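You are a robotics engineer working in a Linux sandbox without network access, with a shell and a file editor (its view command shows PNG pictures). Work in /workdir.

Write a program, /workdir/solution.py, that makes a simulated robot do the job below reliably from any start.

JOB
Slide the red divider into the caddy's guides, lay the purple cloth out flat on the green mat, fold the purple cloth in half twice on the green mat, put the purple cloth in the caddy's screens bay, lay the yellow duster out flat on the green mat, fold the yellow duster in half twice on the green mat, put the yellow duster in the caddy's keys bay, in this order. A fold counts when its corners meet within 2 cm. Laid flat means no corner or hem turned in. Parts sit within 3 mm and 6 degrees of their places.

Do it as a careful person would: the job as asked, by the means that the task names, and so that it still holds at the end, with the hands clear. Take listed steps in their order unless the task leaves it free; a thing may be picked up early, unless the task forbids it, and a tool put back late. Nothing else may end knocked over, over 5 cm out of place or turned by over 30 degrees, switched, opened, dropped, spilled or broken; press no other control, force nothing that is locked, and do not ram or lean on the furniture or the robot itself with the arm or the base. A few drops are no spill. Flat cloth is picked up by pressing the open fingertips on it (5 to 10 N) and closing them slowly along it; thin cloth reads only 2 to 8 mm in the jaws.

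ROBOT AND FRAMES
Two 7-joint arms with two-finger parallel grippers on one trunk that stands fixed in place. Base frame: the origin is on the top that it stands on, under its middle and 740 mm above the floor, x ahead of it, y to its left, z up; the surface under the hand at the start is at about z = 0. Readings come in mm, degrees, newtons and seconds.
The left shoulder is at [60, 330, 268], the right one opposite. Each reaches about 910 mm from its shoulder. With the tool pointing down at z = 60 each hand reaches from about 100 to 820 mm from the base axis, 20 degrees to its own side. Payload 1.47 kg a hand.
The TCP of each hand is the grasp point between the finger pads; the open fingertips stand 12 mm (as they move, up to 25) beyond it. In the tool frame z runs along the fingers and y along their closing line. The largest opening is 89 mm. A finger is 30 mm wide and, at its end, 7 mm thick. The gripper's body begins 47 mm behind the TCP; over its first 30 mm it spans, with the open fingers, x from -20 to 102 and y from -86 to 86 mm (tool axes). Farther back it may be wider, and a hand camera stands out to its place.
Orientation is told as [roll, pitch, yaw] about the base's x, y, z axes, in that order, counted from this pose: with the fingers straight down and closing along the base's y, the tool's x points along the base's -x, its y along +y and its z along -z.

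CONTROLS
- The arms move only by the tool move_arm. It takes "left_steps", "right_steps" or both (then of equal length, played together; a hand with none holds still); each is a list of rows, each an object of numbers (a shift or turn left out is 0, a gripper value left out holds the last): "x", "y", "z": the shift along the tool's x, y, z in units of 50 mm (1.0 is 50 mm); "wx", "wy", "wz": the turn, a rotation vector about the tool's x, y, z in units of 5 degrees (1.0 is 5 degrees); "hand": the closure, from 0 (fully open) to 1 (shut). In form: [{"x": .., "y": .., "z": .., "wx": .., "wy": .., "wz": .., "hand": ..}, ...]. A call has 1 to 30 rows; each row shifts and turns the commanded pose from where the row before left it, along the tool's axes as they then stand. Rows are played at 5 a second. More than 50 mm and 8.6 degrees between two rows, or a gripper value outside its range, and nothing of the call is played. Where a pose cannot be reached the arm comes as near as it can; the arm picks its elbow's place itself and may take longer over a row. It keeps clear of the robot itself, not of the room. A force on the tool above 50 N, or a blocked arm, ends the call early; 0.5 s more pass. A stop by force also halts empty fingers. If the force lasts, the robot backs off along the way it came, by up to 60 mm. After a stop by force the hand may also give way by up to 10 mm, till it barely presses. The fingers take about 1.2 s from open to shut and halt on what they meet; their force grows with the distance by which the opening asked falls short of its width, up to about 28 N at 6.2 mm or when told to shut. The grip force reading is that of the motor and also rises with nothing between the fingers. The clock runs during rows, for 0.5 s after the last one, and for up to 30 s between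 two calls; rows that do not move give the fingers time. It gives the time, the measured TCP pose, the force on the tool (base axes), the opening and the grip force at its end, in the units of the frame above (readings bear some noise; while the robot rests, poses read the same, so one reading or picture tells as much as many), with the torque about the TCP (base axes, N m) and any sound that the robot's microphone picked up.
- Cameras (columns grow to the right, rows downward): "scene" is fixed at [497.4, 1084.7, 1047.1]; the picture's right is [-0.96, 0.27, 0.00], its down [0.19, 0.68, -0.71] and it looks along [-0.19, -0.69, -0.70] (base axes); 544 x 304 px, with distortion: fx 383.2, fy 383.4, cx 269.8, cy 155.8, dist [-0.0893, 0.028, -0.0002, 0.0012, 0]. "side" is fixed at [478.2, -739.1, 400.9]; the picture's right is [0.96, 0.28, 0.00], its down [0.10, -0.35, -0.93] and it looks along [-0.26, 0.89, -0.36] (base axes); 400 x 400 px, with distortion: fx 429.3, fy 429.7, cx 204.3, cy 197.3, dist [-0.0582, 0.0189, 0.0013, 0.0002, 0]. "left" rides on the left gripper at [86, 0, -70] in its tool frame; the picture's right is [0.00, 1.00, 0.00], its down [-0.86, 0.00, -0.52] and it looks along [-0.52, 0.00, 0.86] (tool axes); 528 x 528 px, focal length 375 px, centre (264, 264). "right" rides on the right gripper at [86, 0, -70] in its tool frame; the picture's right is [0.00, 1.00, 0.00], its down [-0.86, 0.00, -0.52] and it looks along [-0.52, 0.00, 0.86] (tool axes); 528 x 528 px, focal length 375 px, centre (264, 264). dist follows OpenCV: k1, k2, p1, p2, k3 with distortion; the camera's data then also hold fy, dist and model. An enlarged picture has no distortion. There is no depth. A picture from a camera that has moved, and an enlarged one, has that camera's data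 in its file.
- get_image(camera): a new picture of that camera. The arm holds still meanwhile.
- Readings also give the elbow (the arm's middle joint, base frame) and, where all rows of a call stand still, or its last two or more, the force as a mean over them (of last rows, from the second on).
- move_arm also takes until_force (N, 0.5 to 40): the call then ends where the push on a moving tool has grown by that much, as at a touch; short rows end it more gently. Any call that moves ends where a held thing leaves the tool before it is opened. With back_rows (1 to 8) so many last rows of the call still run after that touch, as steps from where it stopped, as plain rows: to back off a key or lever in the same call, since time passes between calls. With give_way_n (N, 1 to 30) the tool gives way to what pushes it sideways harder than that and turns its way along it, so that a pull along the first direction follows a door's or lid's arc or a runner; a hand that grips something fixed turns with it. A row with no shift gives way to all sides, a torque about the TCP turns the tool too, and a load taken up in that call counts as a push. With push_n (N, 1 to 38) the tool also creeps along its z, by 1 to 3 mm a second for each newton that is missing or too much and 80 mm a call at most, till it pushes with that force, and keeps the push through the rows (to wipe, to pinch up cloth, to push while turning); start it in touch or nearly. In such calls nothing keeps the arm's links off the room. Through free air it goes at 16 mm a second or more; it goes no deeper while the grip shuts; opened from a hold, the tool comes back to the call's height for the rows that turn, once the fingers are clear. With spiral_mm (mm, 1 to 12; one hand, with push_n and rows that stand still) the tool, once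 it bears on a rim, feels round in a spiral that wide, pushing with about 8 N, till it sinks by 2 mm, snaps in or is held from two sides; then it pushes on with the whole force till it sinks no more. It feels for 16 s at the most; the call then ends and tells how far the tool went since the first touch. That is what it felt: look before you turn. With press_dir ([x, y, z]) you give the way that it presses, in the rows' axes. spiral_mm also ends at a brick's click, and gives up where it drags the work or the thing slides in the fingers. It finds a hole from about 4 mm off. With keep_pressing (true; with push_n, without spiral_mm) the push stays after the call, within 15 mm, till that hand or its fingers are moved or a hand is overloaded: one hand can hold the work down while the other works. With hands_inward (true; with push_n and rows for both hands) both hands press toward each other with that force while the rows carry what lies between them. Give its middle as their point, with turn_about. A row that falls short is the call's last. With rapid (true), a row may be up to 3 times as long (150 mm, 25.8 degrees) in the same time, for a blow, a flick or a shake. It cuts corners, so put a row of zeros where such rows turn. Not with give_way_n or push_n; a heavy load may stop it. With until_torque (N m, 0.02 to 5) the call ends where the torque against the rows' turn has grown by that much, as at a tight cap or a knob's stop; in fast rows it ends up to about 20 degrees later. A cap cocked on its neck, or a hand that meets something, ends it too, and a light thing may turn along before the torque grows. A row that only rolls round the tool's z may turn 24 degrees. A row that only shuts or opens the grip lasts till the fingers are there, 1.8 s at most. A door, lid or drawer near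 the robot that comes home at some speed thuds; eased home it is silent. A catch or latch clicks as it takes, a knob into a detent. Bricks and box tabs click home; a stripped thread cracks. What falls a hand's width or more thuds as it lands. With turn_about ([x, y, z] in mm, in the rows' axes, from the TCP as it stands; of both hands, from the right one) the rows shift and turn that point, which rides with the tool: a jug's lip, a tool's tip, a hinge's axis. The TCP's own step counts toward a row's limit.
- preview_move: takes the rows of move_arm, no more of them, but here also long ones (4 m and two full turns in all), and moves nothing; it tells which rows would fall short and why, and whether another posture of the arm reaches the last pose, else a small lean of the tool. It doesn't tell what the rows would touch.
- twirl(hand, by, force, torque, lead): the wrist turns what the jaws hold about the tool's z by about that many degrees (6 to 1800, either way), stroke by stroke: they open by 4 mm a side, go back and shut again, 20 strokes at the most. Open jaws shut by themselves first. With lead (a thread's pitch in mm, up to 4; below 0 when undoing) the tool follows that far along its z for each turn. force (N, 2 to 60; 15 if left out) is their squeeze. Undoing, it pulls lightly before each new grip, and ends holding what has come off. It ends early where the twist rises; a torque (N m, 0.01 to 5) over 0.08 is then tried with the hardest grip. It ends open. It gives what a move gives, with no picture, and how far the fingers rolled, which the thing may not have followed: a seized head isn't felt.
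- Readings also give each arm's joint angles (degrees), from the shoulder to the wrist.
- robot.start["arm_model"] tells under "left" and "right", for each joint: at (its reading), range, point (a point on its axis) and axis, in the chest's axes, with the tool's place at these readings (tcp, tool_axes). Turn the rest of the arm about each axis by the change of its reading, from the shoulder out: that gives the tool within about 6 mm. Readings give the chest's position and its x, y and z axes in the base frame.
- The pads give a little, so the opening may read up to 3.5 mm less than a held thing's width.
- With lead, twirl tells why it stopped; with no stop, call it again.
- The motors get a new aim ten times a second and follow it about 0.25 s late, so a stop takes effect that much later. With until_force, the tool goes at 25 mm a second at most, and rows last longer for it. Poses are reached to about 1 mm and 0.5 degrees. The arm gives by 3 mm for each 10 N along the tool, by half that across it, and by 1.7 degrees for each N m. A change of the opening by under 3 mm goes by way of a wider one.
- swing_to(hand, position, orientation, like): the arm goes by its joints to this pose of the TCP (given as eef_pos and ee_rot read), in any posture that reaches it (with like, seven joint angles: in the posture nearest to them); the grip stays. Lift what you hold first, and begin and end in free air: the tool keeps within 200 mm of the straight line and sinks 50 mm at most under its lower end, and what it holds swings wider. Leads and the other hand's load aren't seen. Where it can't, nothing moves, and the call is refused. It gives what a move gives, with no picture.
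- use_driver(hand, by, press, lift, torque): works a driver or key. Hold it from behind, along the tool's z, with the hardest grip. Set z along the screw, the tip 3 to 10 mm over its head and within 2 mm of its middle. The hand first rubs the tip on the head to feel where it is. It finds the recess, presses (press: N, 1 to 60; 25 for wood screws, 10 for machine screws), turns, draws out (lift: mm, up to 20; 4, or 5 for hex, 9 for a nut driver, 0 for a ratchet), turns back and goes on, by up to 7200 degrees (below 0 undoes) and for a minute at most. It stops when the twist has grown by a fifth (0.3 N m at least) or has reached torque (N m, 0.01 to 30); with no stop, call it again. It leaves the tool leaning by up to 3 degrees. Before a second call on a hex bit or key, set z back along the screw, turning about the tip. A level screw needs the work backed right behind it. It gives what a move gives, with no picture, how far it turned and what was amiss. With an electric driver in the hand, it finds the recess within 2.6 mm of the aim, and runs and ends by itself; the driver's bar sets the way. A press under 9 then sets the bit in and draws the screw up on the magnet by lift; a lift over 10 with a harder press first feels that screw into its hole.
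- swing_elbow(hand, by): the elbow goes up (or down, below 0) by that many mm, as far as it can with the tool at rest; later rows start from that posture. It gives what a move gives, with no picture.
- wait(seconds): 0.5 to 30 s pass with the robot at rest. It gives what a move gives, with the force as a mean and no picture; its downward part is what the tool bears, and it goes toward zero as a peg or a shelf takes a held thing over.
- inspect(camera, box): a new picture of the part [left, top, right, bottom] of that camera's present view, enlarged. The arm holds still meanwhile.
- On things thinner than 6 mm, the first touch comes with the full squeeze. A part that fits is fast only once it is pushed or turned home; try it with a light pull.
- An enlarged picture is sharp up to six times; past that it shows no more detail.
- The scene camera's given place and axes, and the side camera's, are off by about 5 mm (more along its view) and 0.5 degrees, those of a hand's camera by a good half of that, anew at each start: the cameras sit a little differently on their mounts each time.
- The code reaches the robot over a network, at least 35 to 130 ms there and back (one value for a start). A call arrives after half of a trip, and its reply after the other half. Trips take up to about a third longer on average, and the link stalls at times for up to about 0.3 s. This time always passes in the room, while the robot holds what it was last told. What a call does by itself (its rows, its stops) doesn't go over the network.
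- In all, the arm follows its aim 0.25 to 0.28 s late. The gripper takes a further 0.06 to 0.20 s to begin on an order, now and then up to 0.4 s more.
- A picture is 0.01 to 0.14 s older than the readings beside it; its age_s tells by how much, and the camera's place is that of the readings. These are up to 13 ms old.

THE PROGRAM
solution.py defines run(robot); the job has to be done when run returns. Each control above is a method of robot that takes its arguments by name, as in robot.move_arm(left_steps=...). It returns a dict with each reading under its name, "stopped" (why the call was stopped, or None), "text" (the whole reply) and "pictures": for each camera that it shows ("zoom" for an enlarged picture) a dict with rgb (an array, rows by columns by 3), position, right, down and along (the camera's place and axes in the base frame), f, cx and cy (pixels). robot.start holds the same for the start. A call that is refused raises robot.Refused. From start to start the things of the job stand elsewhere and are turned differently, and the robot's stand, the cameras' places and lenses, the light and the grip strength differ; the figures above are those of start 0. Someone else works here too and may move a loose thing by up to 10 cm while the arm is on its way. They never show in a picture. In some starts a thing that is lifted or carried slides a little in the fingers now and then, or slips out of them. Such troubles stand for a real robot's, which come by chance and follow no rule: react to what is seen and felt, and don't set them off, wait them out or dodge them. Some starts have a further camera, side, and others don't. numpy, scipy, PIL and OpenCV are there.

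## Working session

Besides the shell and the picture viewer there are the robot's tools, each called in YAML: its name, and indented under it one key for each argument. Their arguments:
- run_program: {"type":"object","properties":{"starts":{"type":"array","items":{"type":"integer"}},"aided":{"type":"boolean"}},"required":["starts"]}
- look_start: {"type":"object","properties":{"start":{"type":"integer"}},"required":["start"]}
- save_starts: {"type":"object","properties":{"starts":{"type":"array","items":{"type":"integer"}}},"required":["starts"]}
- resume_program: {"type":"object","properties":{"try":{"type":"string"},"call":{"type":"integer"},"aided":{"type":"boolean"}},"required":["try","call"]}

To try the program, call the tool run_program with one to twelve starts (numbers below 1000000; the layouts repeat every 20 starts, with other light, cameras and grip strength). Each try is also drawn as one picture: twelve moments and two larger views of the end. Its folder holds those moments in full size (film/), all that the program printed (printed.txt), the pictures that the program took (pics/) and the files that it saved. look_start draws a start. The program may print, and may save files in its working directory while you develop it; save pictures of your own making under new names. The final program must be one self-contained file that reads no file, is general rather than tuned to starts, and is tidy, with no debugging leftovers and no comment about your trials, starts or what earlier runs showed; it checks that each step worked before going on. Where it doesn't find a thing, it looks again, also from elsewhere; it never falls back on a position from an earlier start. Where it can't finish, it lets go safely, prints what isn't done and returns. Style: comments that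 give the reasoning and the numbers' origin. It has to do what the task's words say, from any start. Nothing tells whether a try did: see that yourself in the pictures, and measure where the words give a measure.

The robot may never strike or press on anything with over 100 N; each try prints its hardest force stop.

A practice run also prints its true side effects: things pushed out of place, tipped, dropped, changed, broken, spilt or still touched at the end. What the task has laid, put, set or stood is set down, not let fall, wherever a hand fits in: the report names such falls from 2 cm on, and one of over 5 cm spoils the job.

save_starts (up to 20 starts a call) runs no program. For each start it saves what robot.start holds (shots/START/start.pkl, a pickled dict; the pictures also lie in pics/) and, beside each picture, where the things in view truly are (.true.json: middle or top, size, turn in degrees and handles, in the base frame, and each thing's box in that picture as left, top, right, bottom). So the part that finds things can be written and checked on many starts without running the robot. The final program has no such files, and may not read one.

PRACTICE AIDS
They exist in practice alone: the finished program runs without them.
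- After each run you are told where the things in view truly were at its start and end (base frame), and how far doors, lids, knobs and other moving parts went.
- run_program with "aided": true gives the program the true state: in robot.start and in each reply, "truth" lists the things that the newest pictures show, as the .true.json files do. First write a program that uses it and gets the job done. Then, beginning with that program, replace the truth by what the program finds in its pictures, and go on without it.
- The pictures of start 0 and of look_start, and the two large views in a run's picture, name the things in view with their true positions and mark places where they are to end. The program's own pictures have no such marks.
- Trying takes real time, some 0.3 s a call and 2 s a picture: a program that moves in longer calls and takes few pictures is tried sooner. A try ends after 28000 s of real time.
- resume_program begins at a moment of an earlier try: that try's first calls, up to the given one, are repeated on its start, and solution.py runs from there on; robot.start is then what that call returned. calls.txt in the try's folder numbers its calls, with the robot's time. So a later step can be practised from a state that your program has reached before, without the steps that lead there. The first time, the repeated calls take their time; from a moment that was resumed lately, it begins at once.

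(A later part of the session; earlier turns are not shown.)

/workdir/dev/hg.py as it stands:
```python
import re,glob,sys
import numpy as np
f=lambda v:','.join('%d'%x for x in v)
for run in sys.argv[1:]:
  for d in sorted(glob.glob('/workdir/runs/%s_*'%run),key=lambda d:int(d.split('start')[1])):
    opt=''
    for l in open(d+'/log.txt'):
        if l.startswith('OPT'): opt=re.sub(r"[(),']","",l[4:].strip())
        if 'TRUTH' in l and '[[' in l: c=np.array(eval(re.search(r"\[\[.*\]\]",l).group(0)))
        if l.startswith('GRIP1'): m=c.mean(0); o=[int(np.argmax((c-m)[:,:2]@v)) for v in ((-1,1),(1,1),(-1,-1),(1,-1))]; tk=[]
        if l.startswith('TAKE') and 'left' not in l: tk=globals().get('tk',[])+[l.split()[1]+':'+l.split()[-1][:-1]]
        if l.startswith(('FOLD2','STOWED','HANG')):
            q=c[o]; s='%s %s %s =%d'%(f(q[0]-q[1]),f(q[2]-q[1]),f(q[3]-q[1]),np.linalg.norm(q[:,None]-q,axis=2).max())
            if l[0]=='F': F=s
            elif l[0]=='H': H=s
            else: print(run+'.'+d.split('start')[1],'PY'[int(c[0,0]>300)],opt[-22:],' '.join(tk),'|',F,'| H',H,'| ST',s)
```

run_program:
  starts: [44,45,46,47,48,49,50,51,52,53,54,55]
  aided: true

```text
start 44: the program ran to its end; ended at 1324 s after 559 calls; force stops 0; side effects: none; picture: runs/073_start44/film.png
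truly, at the start (base frame, mm): red divider middle [227.0, -31.0, 34.0], turned 3.0 degrees; purple cloth middle [249.0, 497.0, 20.0], its own corners [[263.0, 506.0, 1.0], [242.0, 410.0, 1.0], [243.0, 420.0, 2.0], [193.0, 580.0, 1.0]], 21% lying open; green mat top [320.0, 190.0, 2.0], turned 90.0 degrees; caddy's screens bay top [240.0, -165.0, 4.0], turned -90.0 degrees; yellow duster middle [456.0, 494.0, 20.0], its own corners [[497.0, 484.0, 1.0], [463.0, 382.0, 1.0], [393.0, 466.0, 38.0], [493.0, 584.0, 1.0]], 28% lying open; caddy's keys bay top [420.0, -165.0, 4.0], turned -90.0 degrees; cleaning caddy middle [330.0, -165.0, 23.0], turned -90.0 degrees; divider stand middle [227.0, -31.0, 11.0], turned 3.0 degrees
truly, at the end (base frame, mm): red divider middle [328.0, -165.0, 33.0], turned 90.0 degrees; purple cloth middle [232.0, -170.0, 8.0], its own corners [[168.0, -115.0, 5.0], [169.0, -102.0, 8.0], [167.0, -109.0, 16.0], [169.0, -137.0, 5.0]], 27% lying open; green mat top [320.0, 190.0, 2.0], turned 90.0 degrees; caddy's screens bay top [239.0, -165.0, 4.0], turned -90.0 degrees; yellow duster middle [418.0, -164.0, 8.0], its own corners [[356.0, -100.0, 16.0], [355.0, -114.0, 11.0], [351.0, -118.0, 5.0], [358.0, -104.0, 5.0]], 26% lying open; caddy's keys bay top [419.0, -165.0, 4.0], turned -90.0 degrees; cleaning caddy middle [329.0, -165.0, 23.0], turned -90.0 degrees; divider stand middle [227.0, -31.0, 11.0], turned 3.0 degrees; lead plug middle [260.0, -408.0, 7.0], turned 0.0 degrees; lead plug middle [296.0, -428.0, 7.0], turned 0.0 degrees; lead plug middle [188.0, -398.0, 7.0], turned 0.0 degrees; lead plug middle [224.0, -448.0, 7.0], turned 0.0 degrees

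start 45: the program ran to its end; ended at 2582 s after 1122 calls; force stops 0; side effects: none; picture: runs/073_start45/film.png
truly, at the start (base frame, mm): red divider middle [286.0, -30.0, 34.0], turned -1.0 degrees; purple cloth middle [248.0, 497.0, 20.0], its own corners [[263.0, 506.0, 1.0], [242.0, 410.0, 1.0], [242.0, 420.0, 2.0], [193.0, 580.0, 1.0]], 21% lying open; green mat top [320.0, 190.0, 2.0], turned 90.0 degrees; caddy's screens bay top [240.0, -165.0, 4.0], turned -90.0 degrees; yellow duster middle [456.0, 494.0, 20.0], its own corners [[497.0, 484.0, 1.0], [463.0, 382.0, 1.0], [393.0, 466.0, 38.0], [493.0, 584.0, 1.0]], 28% lying open; caddy's keys bay top [420.0, -165.0, 4.0], turned -90.0 degrees; divider stand middle [286.0, -30.0, 11.0], turned -1.0 degrees; cleaning caddy middle [330.0, -165.0, 23.0], turned -90.0 degrees
truly, at the end (base frame, mm): red divider middle [329.0, -164.0, 33.0], turned 90.0 degrees; purple cloth middle [229.0, -167.0, 8.0], its own corners [[165.0, -112.0, 16.0], [163.0, -113.0, 5.0], [162.0, -115.0, 6.0], [177.0, -122.0, 10.0]], 25% lying open; green mat top [320.0, 190.0, 2.0], turned 90.0 degrees; caddy's screens bay top [239.0, -165.0, 4.0], turned -90.0 degrees; yellow duster middle [410.0, -168.0, 7.0], its own corners [[341.0, -114.0, 11.0], [342.0, -118.0, 5.0], [348.0, -121.0, 22.0], [350.0, -112.0, 10.0]], 26% lying open; caddy's keys bay top [419.0, -165.0, 4.0], turned -90.0 degrees; cleaning caddy middle [329.0, -165.0, 23.0], turned -90.0 degrees; divider stand middle [286.0, -30.0, 11.0], turned -1.0 degrees; lead plug middle [260.0, -408.0, 7.0], turned 0.0 degrees; lead plug middle [296.0, -428.0, 7.0], turned 0.0 degrees; lead plug middle [188.0, -398.0, 7.0], turned 0.0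 degrees; lead plug middle [224.0, -448.0, 7.0], turned 0.0 degrees

start 46: the program ran to its end; ended at 704 s after 296 calls; force stops 0; side effects: none; picture: runs/073_start46/film.png
truly, at the start (base frame, mm): red divider middle [260.0, -25.0, 34.0], turned -7.0 degrees; purple cloth middle [249.0, 497.0, 20.0], its own corners [[263.0, 506.0, 1.0], [242.0, 410.0, 1.0], [243.0, 420.0, 2.0], [193.0, 580.0, 1.0]], 21% lying open; green mat top [320.0, 190.0, 2.0], turned 90.0 degrees; caddy's screens bay top [240.0, -165.0, 4.0], turned -90.0 degrees; yellow duster middle [456.0, 494.0, 20.0], its own corners [[497.0, 484.0, 1.0], [463.0, 382.0, 1.0], [393.0, 466.0, 38.0], [493.0, 584.0, 1.0]], 28% lying open; caddy's keys bay top [420.0, -165.0, 4.0], turned -90.0 degrees; divider stand middle [260.0, -25.0, 11.0], turned -7.0 degrees; cleaning caddy middle [330.0, -165.0, 23.0], turned -90.0 degrees
truly, at the end (base frame, mm): red divider middle [329.0, -166.0, 33.0], turned 90.0 degrees; purple cloth middle [233.0, -170.0, 7.0], its own corners [[171.0, -108.0, 5.0], [181.0, -106.0, 11.0], [179.0, -107.0, 15.0], [174.0, -110.0, 5.0]], 26% lying open; green mat top [320.0, 190.0, 2.0], turned 90.0 degrees; caddy's screens bay top [239.0, -165.0, 4.0], turned -90.0 degrees; yellow duster middle [408.0, -168.0, 8.0], its own corners [[344.0, -113.0, 7.0], [353.0, -115.0, 5.0], [350.0, -105.0, 20.0], [353.0, -101.0, 11.0]], 25% lying open; caddy's keys bay top [419.0, -166.0, 4.0], turned -90.0 degrees; cleaning caddy middle [329.0, -165.0, 23.0], turned -90.0 degrees; divider stand middle [260.0, -25.0, 11.0], turned -7.0 degrees; lead plug middle [260.0, -408.0, 7.0], turned 0.0 degrees; lead plug middle [296.0, -428.0, 7.0], turned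 0.0 degrees; lead plug middle [188.0, -398.0, 7.0], turned 0.0 degrees; lead plug middle [224.0, -448.0, 7.0], turned 0.0 degrees

start 47: the program ran to its end; ended at 1402 s after 581 calls; force stops 0; side effects: none; picture: runs/073_start47/film.png
truly, at the start (base frame, mm): red divider middle [314.0, -27.0, 34.0], turned -2.0 degrees; purple cloth middle [248.0, 497.0, 20.0], its own corners [[263.0, 506.0, 1.0], [242.0, 410.0, 1.0], [242.0, 420.0, 2.0], [193.0, 580.0, 1.0]], 21% lying open; green mat top [320.0, 190.0, 2.0], turned 90.0 degrees; caddy's screens bay top [240.0, -165.0, 4.0], turned -90.0 degrees; yellow duster middle [456.0, 494.0, 20.0], its own corners [[497.0, 484.0, 1.0], [463.0, 382.0, 1.0], [393.0, 466.0, 38.0], [493.0, 584.0, 1.0]], 28% lying open; caddy's keys bay top [420.0, -165.0, 4.0], turned -90.0 degrees; divider stand middle [314.0, -27.0, 11.0], turned -2.0 degrees; cleaning caddy middle [330.0, -165.0, 23.0], turned -90.0 degrees
truly, at the end (base frame, mm): red divider middle [329.0, -165.0, 33.0], turned 90.0 degrees; purple cloth middle [225.0, -166.0, 9.0], its own corners [[158.0, -116.0, 9.0], [153.0, -123.0, 8.0], [153.0, -125.0, 22.0], [165.0, -121.0, 22.0]], 25% lying open; green mat top [320.0, 190.0, 2.0], turned 90.0 degrees; caddy's screens bay top [240.0, -165.0, 4.0], turned -90.0 degrees; yellow duster middle [413.0, -170.0, 7.0], its own corners [[350.0, -107.0, 5.0], [351.0, -116.0, 5.0], [351.0, -122.0, 21.0], [357.0, -112.0, 15.0]], 25% lying open; caddy's keys bay top [420.0, -165.0, 4.0], turned -90.0 degrees; cleaning caddy middle [330.0, -165.0, 23.0], turned -90.0 degrees; divider stand middle [314.0, -27.0, 11.0], turned -2.0 degrees; lead plug middle [260.0, -408.0, 7.0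], turned 0.0 degrees; lead plug middle [296.0, -428.0, 7.0], turned 0.0 degrees; lead plug middle [188.0, -398.0, 7.0], turned 0.0 degrees; lead plug middle [224.0, -448.0, 7.0], turned 0.0 degrees

start 48: the program ran to its end; ended at 710 s after 292 calls; force stops 0; side effects: none; picture: runs/073_start48/film.png
truly, at the start (base frame, mm): red divider middle [296.0, -26.0, 34.0], turned -5.0 degrees; purple cloth middle [249.0, 497.0, 20.0], its own corners [[263.0, 506.0, 1.0], [242.0, 410.0, 1.0], [243.0, 420.0, 2.0], [193.0, 580.0, 1.0]], 21% lying open; green mat top [320.0, 190.0, 2.0], turned 90.0 degrees; caddy's screens bay top [240.0, -165.0, 4.0], turned -90.0 degrees; yellow duster middle [456.0, 494.0, 20.0], its own corners [[497.0, 484.0, 1.0], [463.0, 382.0, 1.0], [393.0, 466.0, 38.0], [493.0, 584.0, 1.0]], 28% lying open; caddy's keys bay top [420.0, -165.0, 4.0], turned -90.0 degrees; divider stand middle [296.0, -26.0, 11.0], turned -5.0 degrees; cleaning caddy middle [330.0, -165.0, 23.0], turned -90.0 degrees
truly, at the end (base frame, mm): red divider middle [330.0, -165.0, 33.0], turned 90.0 degrees; purple cloth middle [236.0, -167.0, 8.0], its own corners [[171.0, -108.0, 5.0], [173.0, -106.0, 6.0], [168.0, -115.0, 10.0], [187.0, -107.0, 5.0]], 26% lying open; green mat top [320.0, 190.0, 2.0], turned 90.0 degrees; caddy's screens bay top [240.0, -165.0, 4.0], turned -90.0 degrees; yellow duster middle [413.0, -161.0, 7.0], its own corners [[349.0, -103.0, 6.0], [353.0, -108.0, 5.0], [349.0, -110.0, 21.0], [350.0, -100.0, 6.0]], 25% lying open; caddy's keys bay top [420.0, -165.0, 4.0], turned -90.0 degrees; cleaning caddy middle [330.0, -165.0, 23.0], turned -90.0 degrees; divider stand middle [296.0, -29.0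, 11.0], turned -4.0 degrees; lead plug middle [260.0, -408.0, 7.0], turned 0.0 degrees; lead plug middle [296.0, -428.0, 7.0], turned 0.0 degrees; lead plug middle [188.0, -398.0, 7.0], turned 0.0 degrees; lead plug middle [224.0, -448.0, 7.0], turned 0.0 degrees

start 49: the program ran to its end; ended at 693 s after 295 calls; force stops 0; side effects: none; picture: runs/073_start49/film.png
truly, at the start (base frame, mm): red divider middle [292.0, -31.0, 34.0], turned 5.0 degrees; purple cloth middle [248.0, 497.0, 20.0], its own corners [[263.0, 506.0, 1.0], [242.0, 410.0, 1.0], [242.0, 420.0, 2.0], [193.0, 580.0, 1.0]], 21% lying open; green mat top [320.0, 190.0, 2.0], turned 90.0 degrees; caddy's screens bay top [240.0, -165.0, 4.0], turned -90.0 degrees; yellow duster middle [456.0, 494.0, 20.0], its own corners [[497.0, 484.0, 1.0], [463.0, 382.0, 1.0], [393.0, 466.0, 38.0], [493.0, 584.0, 1.0]], 28% lying open; caddy's keys bay top [420.0, -165.0, 4.0], turned -90.0 degrees; divider stand middle [292.0, -31.0, 11.0], turned 5.0 degrees; cleaning caddy middle [330.0, -165.0, 23.0], turned -90.0 degrees
truly, at the end (base frame, mm): red divider middle [330.0, -164.0, 33.0], turned 90.0 degrees; purple cloth middle [232.0, -167.0, 9.0], its own corners [[162.0, -113.0, 5.0], [165.0, -111.0, 12.0], [162.0, -118.0, 15.0], [166.0, -130.0, 5.0]], 25% lying open; green mat top [320.0, 190.0, 2.0], turned 90.0 degrees; caddy's screens bay top [240.0, -165.0, 4.0], turned -90.0 degrees; yellow duster middle [412.0, -161.0, 7.0], its own corners [[349.0, -102.0, 6.0], [352.0, -109.0, 5.0], [347.0, -107.0, 19.0], [346.0, -102.0, 14.0]], 25% lying open; caddy's keys bay top [420.0, -165.0, 4.0], turned -90.0 degrees; cleaning caddy middle [330.0, -165.0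, 23.0], turned -90.0 degrees; divider stand middle [292.0, -31.0, 11.0], turned 5.0 degrees; lead plug middle [260.0, -408.0, 7.0], turned 0.0 degrees; lead plug middle [296.0, -428.0, 7.0], turned 0.0 degrees; lead plug middle [188.0, -398.0, 7.0], turned 0.0 degrees; lead plug middle [224.0, -448.0, 7.0], turned 0.0 degrees

start 50: the program ran to its end; ended at 619 s after 264 calls; force stops 0; side effects: none; picture: runs/073_start50/film.png
truly, at the start (base frame, mm): red divider middle [285.0, -29.0, 34.0], turned -6.0 degrees; purple cloth middle [248.0, 497.0, 20.0], its own corners [[263.0, 506.0, 1.0], [242.0, 410.0, 1.0], [242.0, 420.0, 2.0], [193.0, 580.0, 1.0]], 21% lying open; green mat top [320.0, 190.0, 2.0], turned 90.0 degrees; caddy's screens bay top [240.0, -165.0, 4.0], turned -90.0 degrees; yellow duster middle [456.0, 494.0, 20.0], its own corners [[497.0, 484.0, 1.0], [463.0, 382.0, 1.0], [393.0, 466.0, 38.0], [493.0, 584.0, 1.0]], 28% lying open; caddy's keys bay top [420.0, -165.0, 4.0], turned -90.0 degrees; divider stand middle [285.0, -29.0, 11.0], turned -6.0 degrees; cleaning caddy middle [330.0, -165.0, 23.0], turned -90.0 degrees
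truly, at the end (base frame, mm): red divider middle [330.0, -166.0, 33.0], turned 90.0 degrees; purple cloth middle [233.0, -167.0, 7.0], its own corners [[170.0, -107.0, 6.0], [170.0, -109.0, 14.0], [167.0, -114.0, 13.0], [173.0, -111.0, 5.0]], 26% lying open; green mat top [320.0, 190.0, 2.0], turned 90.0 degrees; caddy's screens bay top [240.0, -165.0, 4.0], turned -90.0 degrees; yellow duster middle [415.0, -160.0, 7.0], its own corners [[350.0, -103.0, 9.0], [356.0, -104.0, 5.0], [351.0, -104.0, 19.0], [352.0, -101.0, 9.0]], 26% lying open; caddy's keys bay top [420.0, -165.0, 4.0], turned -90.0 degrees; cleaning caddy middle [330.0, -165.0, 23.0], turned -90.0 degrees; divider stand middle [285.0, -29.0, 11.0], turned -6.0 degrees; lead plug middle [260.0, -408.0, 7.0], turned 0.0 degrees; lead plug middle [296.0, -428.0, 7.0], turned 0.0 degrees; lead plug middle [188.0, -398.0, 7.0], turned 0.0 degrees; lead plug middle [224.0, -448.0, 7.0], turned 0.0 degrees

start 51: the program ran to its end; ended at 2795 s after 1136 calls; force stops 4, the hardest at 60 N; side effects: screen caddy was pushed out of place; picture: runs/073_start51/film.png
truly, at the start (base frame, mm): red divider middle [230.0, -26.0, 34.0], turned -6.0 degrees; purple cloth middle [249.0, 497.0, 20.0], its own corners [[263.0, 506.0, 1.0], [242.0, 410.0, 1.0], [243.0, 420.0, 2.0], [193.0, 580.0, 1.0]], 21% lying open; green mat top [320.0, 190.0, 2.0], turned 90.0 degrees; caddy's screens bay top [240.0, -165.0, 4.0], turned -90.0 degrees; yellow duster middle [456.0, 494.0, 20.0], its own corners [[497.0, 484.0, 1.0], [463.0, 382.0, 1.0], [393.0, 466.0, 38.0], [493.0, 584.0, 1.0]], 28% lying open; caddy's keys bay top [420.0, -165.0, 4.0], turned -90.0 degrees; cleaning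 caddy middle [330.0, -165.0, 23.0], turned -90.0 degrees; divider stand middle [230.0, -26.0, 11.0], turned -6.0 degrees
truly, at the end (base frame, mm): red divider middle [425.0, -108.0, 33.0], turned 93.0 degrees; purple cloth middle [327.0, -119.0, 9.0], its own corners [[255.0, -86.0, 5.0], [258.0, -73.0, 5.0], [255.0, -65.0, 14.0], [260.0, -78.0, 25.0]], 26% lying open; green mat top [320.0, 190.0, 2.0], turned 90.0 degrees; caddy's screens bay top [335.0, -114.0, 4.0], turned -87.0 degrees; yellow duster middle [509.0, -103.0, 8.0], its own corners [[447.0, -47.0, 15.0], [449.0, -47.0, 5.0], [442.0, -62.0, 24.0], [446.0, -51.0, 19.0]], 26% lying open; caddy's keys bay top [515.0, -104.0, 4.0], turned -87.0 degrees; cleaning caddy middle [425.0, -109.0, 23.0], turned -87.0 degrees; divider stand middle [233.0, -3.0, 11.0], turned 1.0 degrees; lead plug middle [260.0, -408.0, 7.0], turned 0.0 degrees; lead plug middle [296.0, -428.0, 7.0], turned 0.0 degrees; lead plug middle [188.0, -398.0, 7.0], turned 0.0 degrees; lead plug middle [224.0, -448.0, 7.0], turned 0.0 degrees

start 52: the program ran to its end; ended at 1691 s after 698 calls; force stops 0; side effects: none; picture: runs/073_start52/film.png
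truly, at the start (base frame, mm): red divider middle [273.0, -20.0, 34.0], turned 2.0 degrees; purple cloth middle [248.0, 497.0, 20.0], its own corners [[263.0, 506.0, 1.0], [242.0, 410.0, 1.0], [242.0, 420.0, 2.0], [193.0, 580.0, 1.0]], 21% lying open; green mat top [320.0, 190.0, 2.0], turned 90.0 degrees; caddy's screens bay top [240.0, -165.0, 4.0], turned -90.0 degrees; yellow duster middle [456.0, 494.0, 20.0], its own corners [[497.0, 484.0, 1.0], [463.0, 382.0, 1.0], [393.0, 466.0, 38.0], [493.0, 584.0, 1.0]], 28% lying open; caddy's keys bay top [420.0, -165.0, 4.0], turned -90.0 degrees; divider stand middle [273.0, -20.0, 11.0], turned 2.0 degrees; cleaning caddy middle [330.0, -165.0, 23.0], turned -90.0 degrees
truly, at the end (base frame, mm): red divider middle [329.0, -165.0, 33.0], turned 90.0 degrees; purple cloth middle [229.0, -165.0, 7.0], its own corners [[159.0, -117.0, 19.0], [165.0, -112.0, 5.0], [162.0, -111.0, 6.0], [164.0, -114.0, 8.0]], 26% lying open; green mat top [320.0, 190.0, 2.0], turned 90.0 degrees; caddy's screens bay top [239.0, -165.0, 4.0], turned -90.0 degrees; yellow duster middle [409.0, -178.0, 8.0], its own corners [[349.0, -121.0, 20.0], [347.0, -115.0, 7.0], [346.0, -117.0, 6.0], [346.0, -141.0, 6.0]], 26% lying open; caddy's keys bay top [419.0, -165.0, 4.0], turned -90.0 degrees; cleaning caddy middle [329.0, -165.0, 23.0], turned -90.0 degrees; divider stand middle [273.0, -20.0, 11.0], turned 2.0 degrees; lead plug middle [260.0, -408.0, 7.0], turned 0.0 degrees; lead plug middle [296.0, -428.0, 7.0], turned 0.0 degrees; lead plug middle [188.0, -398.0, 7.0], turned 0.0 degrees; lead plug middle [224.0, -448.0, 7.0], turned 0.0 degrees

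start 53: the program ran to its end; ended at 670 s after 289 calls; force stops 0; side effects: none; picture: runs/073_start53/film.png
truly, at the start (base frame, mm): red divider middle [232.0, -31.0, 34.0], turned 3.0 degrees; purple cloth middle [248.0, 497.0, 20.0], its own corners [[263.0, 506.0, 1.0], [242.0, 410.0, 1.0], [242.0, 420.0, 2.0], [193.0, 580.0, 1.0]], 21% lying open; green mat top [320.0, 190.0, 2.0], turned 90.0 degrees; caddy's screens bay top [240.0, -165.0, 4.0], turned -90.0 degrees; yellow duster middle [456.0, 494.0, 20.0], its own corners [[497.0, 484.0, 1.0], [463.0, 382.0, 1.0], [393.0, 466.0, 38.0], [493.0, 584.0, 1.0]], 28% lying open; caddy's keys bay top [420.0, -165.0, 4.0], turned -90.0 degrees; cleaning caddy middle [330.0, -165.0, 23.0], turned -90.0 degrees; divider stand middle [232.0, -31.0, 11.0], turned 3.0 degrees
truly, at the end (base frame, mm): red divider middle [331.0, -164.0, 33.0], turned 90.0 degrees; purple cloth middle [234.0, -164.0, 7.0], its own corners [[172.0, -104.0, 6.0], [174.0, -105.0, 8.0], [167.0, -111.0, 13.0], [174.0, -107.0, 5.0]], 25% lying open; green mat top [320.0, 190.0, 2.0], turned 90.0 degrees; caddy's screens bay top [240.0, -165.0, 4.0], turned -90.0 degrees; yellow duster middle [410.0, -165.0, 7.0], its own corners [[344.0, -109.0, 12.0], [347.0, -113.0, 5.0], [348.0, -126.0, 24.0], [345.0, -111.0, 18.0]], 26% lying open; caddy's keys bay top [420.0, -165.0, 4.0], turned -90.0 degrees; cleaning caddy middle [330.0, -165.0, 23.0], turned -90.0 degrees; divider stand middle [232.0, -31.0, 11.0], turned 3.0 degrees; lead plug middle [260.0, -408.0, 7.0], turned 0.0 degrees; lead plug middle [296.0, -428.0, 7.0], turned 0.0 degrees; lead plug middle [188.0, -398.0, 7.0], turned 0.0 degrees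; lead plug middle [224.0, -448.0, 7.0], turned 0.0 degrees

start 54: the program ran to its end; ended at 627 s after 265 calls; force stops 0; side effects: none; picture: runs/073_start54/film.png
truly, at the start (base frame, mm): red divider middle [313.0, -27.0, 34.0], turned 0.0 degrees; purple cloth middle [248.0, 497.0, 20.0], its own corners [[263.0, 506.0, 1.0], [242.0, 410.0, 1.0], [242.0, 420.0, 2.0], [193.0, 580.0, 1.0]], 21% lying open; green mat top [320.0, 190.0, 2.0], turned 90.0 degrees; caddy's screens bay top [240.0, -165.0, 4.0], turned -90.0 degrees; yellow duster middle [456.0, 494.0, 20.0], its own corners [[497.0, 484.0, 1.0], [463.0, 382.0, 1.0], [393.0, 466.0, 38.0], [493.0, 584.0, 1.0]], 28% lying open; caddy's keys bay top [420.0, -165.0, 4.0], turned -90.0 degrees; divider stand middle [313.0, -27.0, 11.0], turned 0.0 degrees; cleaning caddy middle [330.0, -165.0, 23.0], turned -90.0 degrees
truly, at the end (base frame, mm): red divider middle [330.0, -165.0, 33.0], turned 90.0 degrees; purple cloth middle [237.0, -170.0, 9.0], its own corners [[171.0, -113.0, 5.0], [176.0, -113.0, 10.0], [173.0, -116.0, 17.0], [182.0, -110.0, 5.0]], 24% lying open; green mat top [320.0, 190.0, 2.0], turned 90.0 degrees; caddy's screens bay top [240.0, -165.0, 4.0], turned -90.0 degrees; yellow duster middle [417.0, -165.0, 9.0], its own corners [[349.0, -111.0, 12.0], [356.0, -108.0, 5.0], [354.0, -121.0, 23.0], [355.0, -113.0, 21.0]], 24% lying open; caddy's keys bay top [420.0, -165.0, 4.0], turned -90.0 degrees; cleaning caddy middle [330.0, -165.0, 23.0], turned -90.0 degrees; divider stand middle [313.0, -27.0, 11.0], turned 0.0 degrees; lead plug middle [260.0, -408.0, 7.0], turned 0.0 degrees; lead plug middle [296.0, -428.0, 7.0], turned 0.0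 degrees; lead plug middle [188.0, -398.0, 7.0], turned 0.0 degrees; lead plug middle [224.0, -448.0, 7.0], turned 0.0 degrees

start 55: the program ran to its end; ended at 2374 s after 942 calls; force stops 0; side effects: none; picture: runs/073_start55/film.png
truly, at the start (base frame, mm): red divider middle [282.0, -28.0, 34.0], turned -3.0 degrees; purple cloth middle [249.0, 497.0, 20.0], its own corners [[263.0, 506.0, 1.0], [242.0, 410.0, 1.0], [243.0, 420.0, 2.0], [193.0, 580.0, 1.0]], 21% lying open; green mat top [320.0, 190.0, 2.0], turned 90.0 degrees; caddy's screens bay top [240.0, -165.0, 4.0], turned -90.0 degrees; yellow duster middle [456.0, 494.0, 20.0], its own corners [[497.0, 484.0, 1.0], [463.0, 382.0, 1.0], [393.0, 466.0, 38.0], [493.0, 584.0, 1.0]], 28% lying open; caddy's keys bay top [420.0, -165.0, 4.0], turned -90.0 degrees; divider stand middle [282.0, -28.0, 11.0], turned -3.0 degrees; cleaning caddy middle [330.0, -165.0, 23.0], turned -90.0 degrees
truly, at the end (base frame, mm): red divider middle [330.0, -166.0, 33.0], turned 90.0 degrees; purple cloth middle [237.0, -172.0, 9.0], its own corners [[175.0, -111.0, 5.0], [179.0, -111.0, 7.0], [181.0, -111.0, 11.0], [177.0, -117.0, 5.0]], 25% lying open; green mat top [320.0, 190.0, 2.0], turned 90.0 degrees; caddy's screens bay top [240.0, -165.0, 4.0], turned -90.0 degrees; yellow duster middle [413.0, -166.0, 9.0], its own corners [[348.0, -113.0, 5.0], [351.0, -120.0, 20.0], [352.0, -103.0, 17.0], [352.0, -107.0, 5.0]], 25% lying open; caddy's keys bay top [420.0, -165.0, 4.0], turned -90.0 degrees; cleaning caddy middle [330.0, -165.0, 23.0], turned -90.0 degrees; divider stand middle [282.0, -27.0, 11.0], turned -3.0 degrees; lead plug middle [260.0, -408.0, 7.0], turned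 0.0 degrees; lead plug middle [296.0, -428.0, 7.0], turned 0.0 degrees; lead plug middle [188.0, -398.0, 7.0], turned 0.0 degrees; lead plug middle [224.0, -448.0, 7.0], turned 0.0 degrees
```

```bash
cd /workdir; python3 dev/sum.py 073 | sed 's/ S[0-9][0-9]*\b//g; s/ i\b//g; s/\.0*\b//g; s/ over [-0-9]* [-0-9]*//g; s/ lack[0-9]*//g; s/AGAIN shake/\n      A/g; s/ part/p/g; s/tug/t/g'; python3 dev/hg.py 073 | cut -c5-
```

```text
44 C s p | Dp t FLAT F1:4 miss4,2 F1:11 miss3,3 F1:17 miss8,2 F2:12 m10 F2:34 m18 F2:41 m17 F2:38 m16 (39) ST:35 m18 out-15 | Dp FLAT F1:17 miss7,2 F2:21 m13 (51) ST:26 m40 out-19 
      A Dp t t t FLAT F1:12 miss4,4 F2:12 m9 F2:18 m38 F2:24 m16 (28) ST:21 m13 out-23 | T2955
45 C s p | Dp t t t t FLAT F1:15 miss3,2 F1:18 miss10,4 F2:21 m23 
      A Dp !#327 !#339 t t t t !#524 t Dp FLAT !#680 x F1:11 miss9,2 F1:28 miss7,3 F1:29 miss9,4 F1:27 miss9,3 F1:29 miss9,3 
      A Dp t t t t FLAT F1:18 miss9,2 F2:15 m11 (38) ST:17 m10 out-12 | Dp t FLAT F1:18 miss5,4 F2:20 m14 (36) ST:18 m13 out-12 | T5385
46 C s p | Dp t FLAT x F1:6 miss3,1 F2:11 m8 (26) ST:12 m18 out-16 | Dp t FLAT x F1:15 miss6,3 F2:29 m8 (49) ST:18 m10 out-16 | T1573
47 C s p | Dp t FLAT x F1:4 miss2,1 F1:14 miss7,4 F2:11 m14 (48) ST:19 m19 out-15 
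      A Dp FLAT F1:11 miss7,3 F2:28 m22 
      A Dp FLAT F1:6 miss5,2 F2:12 m8 (44) ST:18 m14 out-1 | Dp t FLAT F1:7 miss3,3 F2:18 m13 (53) ST:21 m14 out-14 | T3352
48 C s p | Dp t FLAT F1:4 miss6,3 F2:9 m12 (37) ST:21 m12 out-17 | Dp t FLAT F1:13 miss3,3 F2:12 m12 (34) ST:18 m8 out-19 | T1507
49 C s p p | Dp !#88 t FLAT F1:5 miss4,3 F2:11 m8 F2:14 m15 F2:24 m16 (42) ST:20 m13 out-9 | Dp t FLAT F1:14 miss4,4 F2:13 m8 (37) ST:15 m12 out-17 | T1443
50 C s p | Dp FLAT F1:4 miss2,2 F2:10 m9 (36) ST:10 m14 out-14 | Dp t FLAT F1:17 miss6,4 F2:16 m15 (33) ST:14 m9 out-20 | T1262
51 C s p | Dp t FLAT F1:8 miss5,2 F2:7 m12 (31) ST:14 m24 out-9 
      A Dp t FLAT F1:8 miss3,2 F2:17 m6 (62) ST:25 m19 out-10 
      A D D !#332p t t t t t FLAT !#482 F1:3 miss6,3 F2:21 m15 F2:29 m39 (33) ST:22 m12 out-9 | Dp t FLAT F1:19 miss3,2 F2:16 m12 F2:30 m46 F2:38 m18 F2:36 m48 (59) ST:56 m48 out-4 
      A x !#691 !#696 !#701 !#702 D !#725 !#727 !#730 !#732 !#733 D D D D Dp t t t FLAT F1:17 miss4,2 F2:13 m11 (50) (45) ST:25 m17 out-18 | T6231
52 C s p | D D !#98 xp t t FLAT F1:6 miss3,2 F2:10 m11 (25) ST:15 m13 out-8 | Dp t FLAT F1:26 miss5,3 F2:34 m11 F2:51 m30 (48) ST:39 m23 out-4 
      A D Dp !#470 !#471 !#472 !#473 !#475 t t FLAT F1:11 miss4,2 F2:12 m13 F2:29 m14 F2:33 m20 (31) ST:26 m16 out-6 | T3588
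53 C s p p p p | Dp t FLAT F1:8 miss4,2 F2:13 m8 (40) ST:11 m17 out-14 | Dp t FLAT F1:21 miss4,3 F2:18 m8 (31) ST:23 m7 out-15 | T1350
54 C s p | Dp FLAT F1:7 miss3,2 F2:11 m7 (42) ST:16 m13 out-19 | Dp t !#200 FLAT F1:12 miss3,3 F2:12 m14 (31) ST:22 m13 out-19 | T1320
55 C s p | Dp FLAT F1:6 miss3,2 F2:8 m8 (19) ST:9 m10 out-19 | Dp FLAT F1:5 miss13,3 F2:16 m13 (39) ST:19 m20 out-12 
      A Dp Dp t t !#406 FLAT F1:17 miss11,3 F2:27 m24 
      A D Dp Dp t t t FLAT F1:23 miss6,3 F1:23 miss6,3 F2:44 m42 
      A Dp Dp Dp t t FLAT F1:9 miss4,2 F2:18 m13 (42) ST:19 m10 out-19 | T5930
44 P  21:2.6 21:2.6 22:2.6 24:3.2 | 7,22,0 9,36,0 12,36,4 =38 | H 2,-1,-20 3,17,-36 -7,24,-24 =39 | ST -1,22,0 0,35,3 -2,28,11 =35
44 Y  21:3.0 | -10,16,0 -8,17,11 -10,15,10 =21 | H -11,-4,-10 -9,31,-8 -25,40,13 =51 | ST -13,16,0 -16,15,14 -20,11,12 =26
44 Y  21:2.3 21:2.7 22:2.8 | 10,14,-2 10,21,7 8,10,3 =24 | H 6,10,-13 7,22,-16 5,17,1 =28 | ST 7,14,0 5,18,11 4,4,6 =21
45 P  21:3.2 | 3,7,0 15,-1,4 3,8,8 =15 | H -9,15,1 5,25,9 -7,38,3 =38 | ST -1,-2,1 14,-9,5 2,1,11 =17
45 Y  21:3.9 | 3,9,4 13,15,3 7,3,13 =20 | H 2,27,-10 8,26,-11 5,36,-2 =36 | ST -1,4,6 8,6,5 6,-3,17 =18
46 P  21:3.2 | 1,5,0 6,6,7 4,4,10 =11 | H -1,0,2 7,23,-2 -1,26,4 =26 | ST -3,2,0 7,4,6 5,3,10 =12
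46 Y  21:3.1 | 1,7,7 27,13,0 8,13,7 =29 | H -14,34,-7 11,31,-17 -9,47,-12 =49 | ST -9,2,2 0,14,6 -3,10,15 =18
47 P  21:3.4 | 2,3,0 -4,11,2 -3,4,3 =11 | H -4,1,-2 5,18,-6 -19,39,21 =48 | ST -8,2,0 4,8,5 -10,-5,4 =19
47 P  21:3.0 | -1,-3,1 2,0,10 4,-1,12 =12 | H -8,-2,15 -14,36,23 -3,36,19 =44 | ST -5,-7,-1 -5,-9,13 7,-5,13 =18
47 Y  21:3.1 | 2,7,0 7,15,8 2,5,12 =18 | H -8,22,-16 2,35,-11 -21,47,16 =53 | ST -1,9,0 6,4,10 0,-6,16 =21
48 P  21:3.3 | 0,2,1 -5,2,3 -6,-2,7 =9 | H -3,13,-4 -2,16,-5 -25,20,19 =37 | ST -16,-1,0 -14,1,1 -19,-8,5 =21
48 Y  21:3.1 | 0,5,2 -2,4,2 -3,-1,12 =12 | H -6,19,-13 -3,19,-14 -9,33,-7 =34 | ST -4,5,1 -3,8,1 -4,-2,16 =18
49 P  21:2.6 21:8.3 22:3.5 | 6,17,0 8,22,6 7,20,7 =24 | H -6,2,-15 -13,31,-16 -21,37,0 =42 | ST -4,17,0 -1,19,7 -4,12,10 =20
49 Y  21:3.3 | 1,8,1 2,10,9 3,8,11 =13 | H -8,17,-14 -8,22,-11 -14,34,-5 =37 | ST -3,7,1 -6,7,9 -5,2,14 =15
50 P  21:3.3 | 0,5,0 1,6,9 0,4,9 =10 | H -2,-1,-3 -2,28,-4 -18,26,15 =36 | ST -3,4,1 -3,2,9 -6,-3,8 =10
50 Y  21:3.2 | 5,15,2 6,15,3 3,7,10 =16 | H -6,22,-12 -4,22,-12 -15,30,-5 =33 | ST -6,1,4 -4,3,4 -5,0,14 =14
51 P  21:3.0 | 0,6,1 -4,2,1 -3,2,7 =7 | H -1,2,-5 -1,12,-5 -23,11,15 =31 | ST -4,4,0 -3,3,2 -13,-6,3 =14
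51 P  21:3.2 | 1,2,0 8,3,5 3,-4,16 =17 | H 15,9,-9 12,48,-3 24,58,0 =62 | ST 6,7,0 9,6,4 19,6,16 =25
51 P  21:2.2 21:2.8 | 3,9,0 4,24,0 6,20,21 =29 | H 3,12,-8 -5,22,-11 -1,33,0 =33 | ST 3,12,0 0,20,10 6,7,20 =22
51 Y  21:2.5 21:2.3 22:2.6 24:3.1 | 5,25,0 8,35,4 7,30,6 =36 | H -1,25,-53 -1,27,-53 -4,35,-36 =59 | ST 4,56,2 4,53,9 2,41,12 =56
51 Y  21:3.3 | 2,4,9 -3,0,13 -3,-4,13 =13 | H -3,17,-3 -3,23,1 -24,31,23 =45 | ST -2,0,10 -3,-4,14 -7,-15,19 =25
52 P  21:3.3 | 1,2,0 7,4,2 2,3,10 =10 | H -6,-4,2 -3,9,5 -15,16,12 =25 | ST -3,1,1 0,-2,3 -5,-5,14 =15
52 Y  21:2.5 21:3.0 | -3,38,0 0,50,0 4,51,0 =51 | H -9,17,-34 -3,21,-44 -2,23,-40 =48 | ST -7,25,3 1,39,8 3,35,9 =39
52 Y  21:2.5 21:2.6 22:2.9 | 5,18,-6 2,24,-5 7,30,14 =33 | H 1,-2,-19 -1,6,-19 -3,27,-16 =31 | ST 0,24,0 1,26,1 3,20,14 =26
53 P  21:3.1 | 0,6,0 5,10,0 5,9,8 =13 | H 3,2,-3 0,24,-4 -22,26,17 =40 | ST -2,3,1 0,2,3 -7,-4,8 =11
53 Y  21:5.2 | 4,12,6 1,11,11 4,2,18 =18 | H -1,23,-13 -2,26,-12 -4,31,3 =31 | ST -3,4,7 -2,2,13 1,-13,19 =23
54 P  21:3.4 | -1,3,0 3,1,5 -2,-4,9 =11 | H -17,24,12 -12,33,13 -15,35,19 =42 | ST -11,-3,0 -6,-3,5 -9,-6,12 =16
54 Y  21:3.6 | 1,8,2 3,6,11 1,2,10 =12 | H -11,20,1 -6,26,2 -11,26,13 =31 | ST -7,-3,7 -1,-5,16 -2,-13,18 =22
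55 P  21:2.8 | 1,7,0 2,5,2 1,0,5 =8 | H -1,0,-2 0,14,-2 -1,19,2 =19 | ST -2,6,0 2,6,2 4,6,6 =9
55 Y  21:3.0 | -1,2,0 9,8,11 5,5,9 =16 | H -2,1,-3 1,22,1 -19,27,21 =39 | ST -2,1,1 0,-2,12 -11,-12,11 =19
55 Y  21:3.0 | 1,1,0 8,13,11 2,-2,16 =18 | H 1,19,-8 -6,36,-9 -6,40,12 =42 | ST 4,6,0 4,10,12 3,-7,15 =19
```

```bash
cd /workdir; grep -n "STOP\|divider fit\|NOTE shake\|STOWED\|SHORT" runs/073_start51/log.txt | grep -v "by as much\|left the\|no longer" | cut -c1-230 | head -30
```

```text
25:  divider fit [0.61] [230.4 -27.    4.6] [ -0.    0.1 174.2]
48:  divider fit [0.71] [ 329.9 -165.7    4.8] [ 0.  -0.3 90.3]
58:  mv#54 30 t=100.4 T=67 l [209.5 579.6 105.   40.6  -1.5   1.7] e[ 1.7 -1.9 62. ] F[ 0.   0.4 -0.2] o33.9   SHORT t: 100.4 | left_eef_pos: [209.5, 579.6, 105.0] | left_ee_rot: [-2.3, 0.0, 40.6] | left_contact_force: [0.0, 0.4, 
67:  mv#62 23 t=123.0 T=120 l [285.  311.4  55.2 -90.5   0.    0.2] e[ 20.2 -22.1  19.2] F[0.2 0.2 0.3] o1.7   SHORT t: 123.0 | left_eef_pos: [285.0, 311.4, 55.2] | left_ee_rot: [0.0, -0.2, -90.5] | left_contact_force: [0.2, 0.2, 
189:  divider fit [0.69, 0.69] [ 330.6 -165.     4. ] [ 0.   0.  90.4]
197:STOWED -8.8
204:NOTE shake
212:  mv#165 30 t=386.8 T=699 r [ 390.4   20.7  402.5 -166.8    0.2   -0.3] e[-92.3  -1.5 -17.5] F[-0.2  0.8  0.2] o1.8   SHORT t: 386.8 | left_eef_pos: [350.6, 520.8, 257.7] | left_ee_rot: [0.0, 0.0, -146.8] | left_contact_force:
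228:  mv#178 23 t=426.4 T=792 l [284.8 305.9  64.6 -90.3   0.2  -0.1] e[ 20.  -27.6  28.6] F[-0.5  0.  -0.1] o2.1   SHORT t: 426.4 | left_eef_pos: [284.8, 305.9, 64.6] | left_ee_rot: [-0.2, 0.1, -90.3] | left_contact_force: [-0.5,
362:  divider fit [0.67, 0.67] [ 330.8 -164.9    4. ] [ 0.   0.  90.4]
370:STOWED -10.1
377:NOTE shake
385:  mv#290 30 t=709.4 T=1617 r [ 389.8   17.4  402.5 -167.3    0.4   -0.1] e[-92.9  -4.8 -17.5] F[-0.2 -0.5  0.1] o2.0   SHORT t: 709.4 | left_eef_pos: [349.8, 525.1, 261.6] | left_ee_rot: [0.0, 0.3, -146.9] | left_contact_force
401:  mv#303 23 t=747.5 T=1712 l [283.5 304.2  63.5 -89.9  -0.2  -0.3] e[ 18.7 -29.3  27.5] F[0.6 0.3 0.2] o1.9   SHORT t: 747.5 | left_eef_pos: [283.5, 304.2, 63.5] | left_ee_rot: [0.2, 0.3, -89.9] | left_contact_force: [0.6, 0.3
712:  divider fit [0.65, 0.65] [ 330.9 -165.1    4. ] [ 0.   0.  90.4]
720:STOWED -8.5
911:  divider fit [0.64, 0.64] [ 329.5 -165.1    4. ] [ 0.   0.  90.4]
919:STOWED -4.0
926:NOTE shake
928:  mv#686 3 t=1649.6 T=3662 r [ 367.7 -140.7   43.8 -217.9    1.3    0.8] e[ 1.8  2.7 11.8] F[-3.5  1.  35.3] o38.0   SHORT t: 1649.6 | left_eef_pos: [351.1, 520.8, 258.5] | left_ee_rot: [0.0, 0.2, -146.7] | left_contact_force:
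934:  mv#691 6 t=1659.5 T=3684 r [ 368.9 -140.3   85.1 -217.8    0.6    0.3] e[ 3.   3.1 42.1] F[0.2 0.1 2.2] o45.2  STOP stopped in row 5 (right hand): the force on the tool passed its limit at 50 N (the readings are from after t
968:  mv#725 6 t=1801.8 T=3916 r [ 391.5 -186.6   69.7 -255.5   -1.8   -0.4] e[-1.5  0.3 26.7] F[0.2 0.  1. ] o41.7  STOP stopped in row 6 (right hand): the force on the tool passed its limit at 50 N (the readings are from after t
976:  mv#732 6 t=1815.8 T=3940 r [ 395.6 -188.1   69.  -255.9   -2.6   -0.2] e[ 5.  -0.6 26. ] F[-1.6 -0.5  5.9] o37.7  STOP stopped in row 6 (right hand): the force on the tool passed its limit at 60 N (the readings are from afte
977:  mv#733 4 t=1817.4 T=3943 r [ 394.7 -188.    68.4 -256.    -3.1    0.5] e[ 4.1 -0.5 25.4] F[-1.2  0.1  7. ] o37.7  STOP stopped in row 4 (right hand): the force on the tool passed its limit at 59 N (the readings are from afte
995:  mv#752 30 t=1853.8 T=4007 r [ 470.3   29.2  410.3 -215.3    0.6   -0.2] e[-12.4   7.   -9.7] F[ 0.1 -0.2 -0.6] o2.6   SHORT t: 1853.8 | left_eef_pos: [346.7, 520.5, 261.1] | left_ee_rot: [-0.1, 0.2, -146.8] | left_contact_fo
1012:  mv#767 23 t=1894.0 T=4143 l [290.6 297.6  69.8 -90.   -0.1   0.2] e[ 25.8 -35.9  33.8] F[-0.5  0.1 -0.1] o2.2   SHORT t: 1894.0 | left_eef_pos: [290.6, 297.6, 69.8] | left_ee_rot: [0.1, -0.2, -90.0] | left_contact_force: [-
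1075:  mv#814 30 t=2021.5 T=4613 l [ 465.3   39.5  410.2 -121.    -0.3   -0.2] e[-17.4  17.3  -9.8] F[-0.1  0.1 -1.4] o2.4   SHORT t: 2021.5 | left_eef_pos: [465.3, 39.5, 410.2] | left_ee_rot: [0.2, 0.3, -121.0] | left_contact_for
1490:  divider fit [0.84, 0.84] [ 425.1 -109.     4. ] [ 0.   0.  92.9]
1494:  divider fit [0.65, 0.65] [ 424.7 -107.9    4. ] [ 0.   0.  93.5]
1502:STOWED -17.7
```

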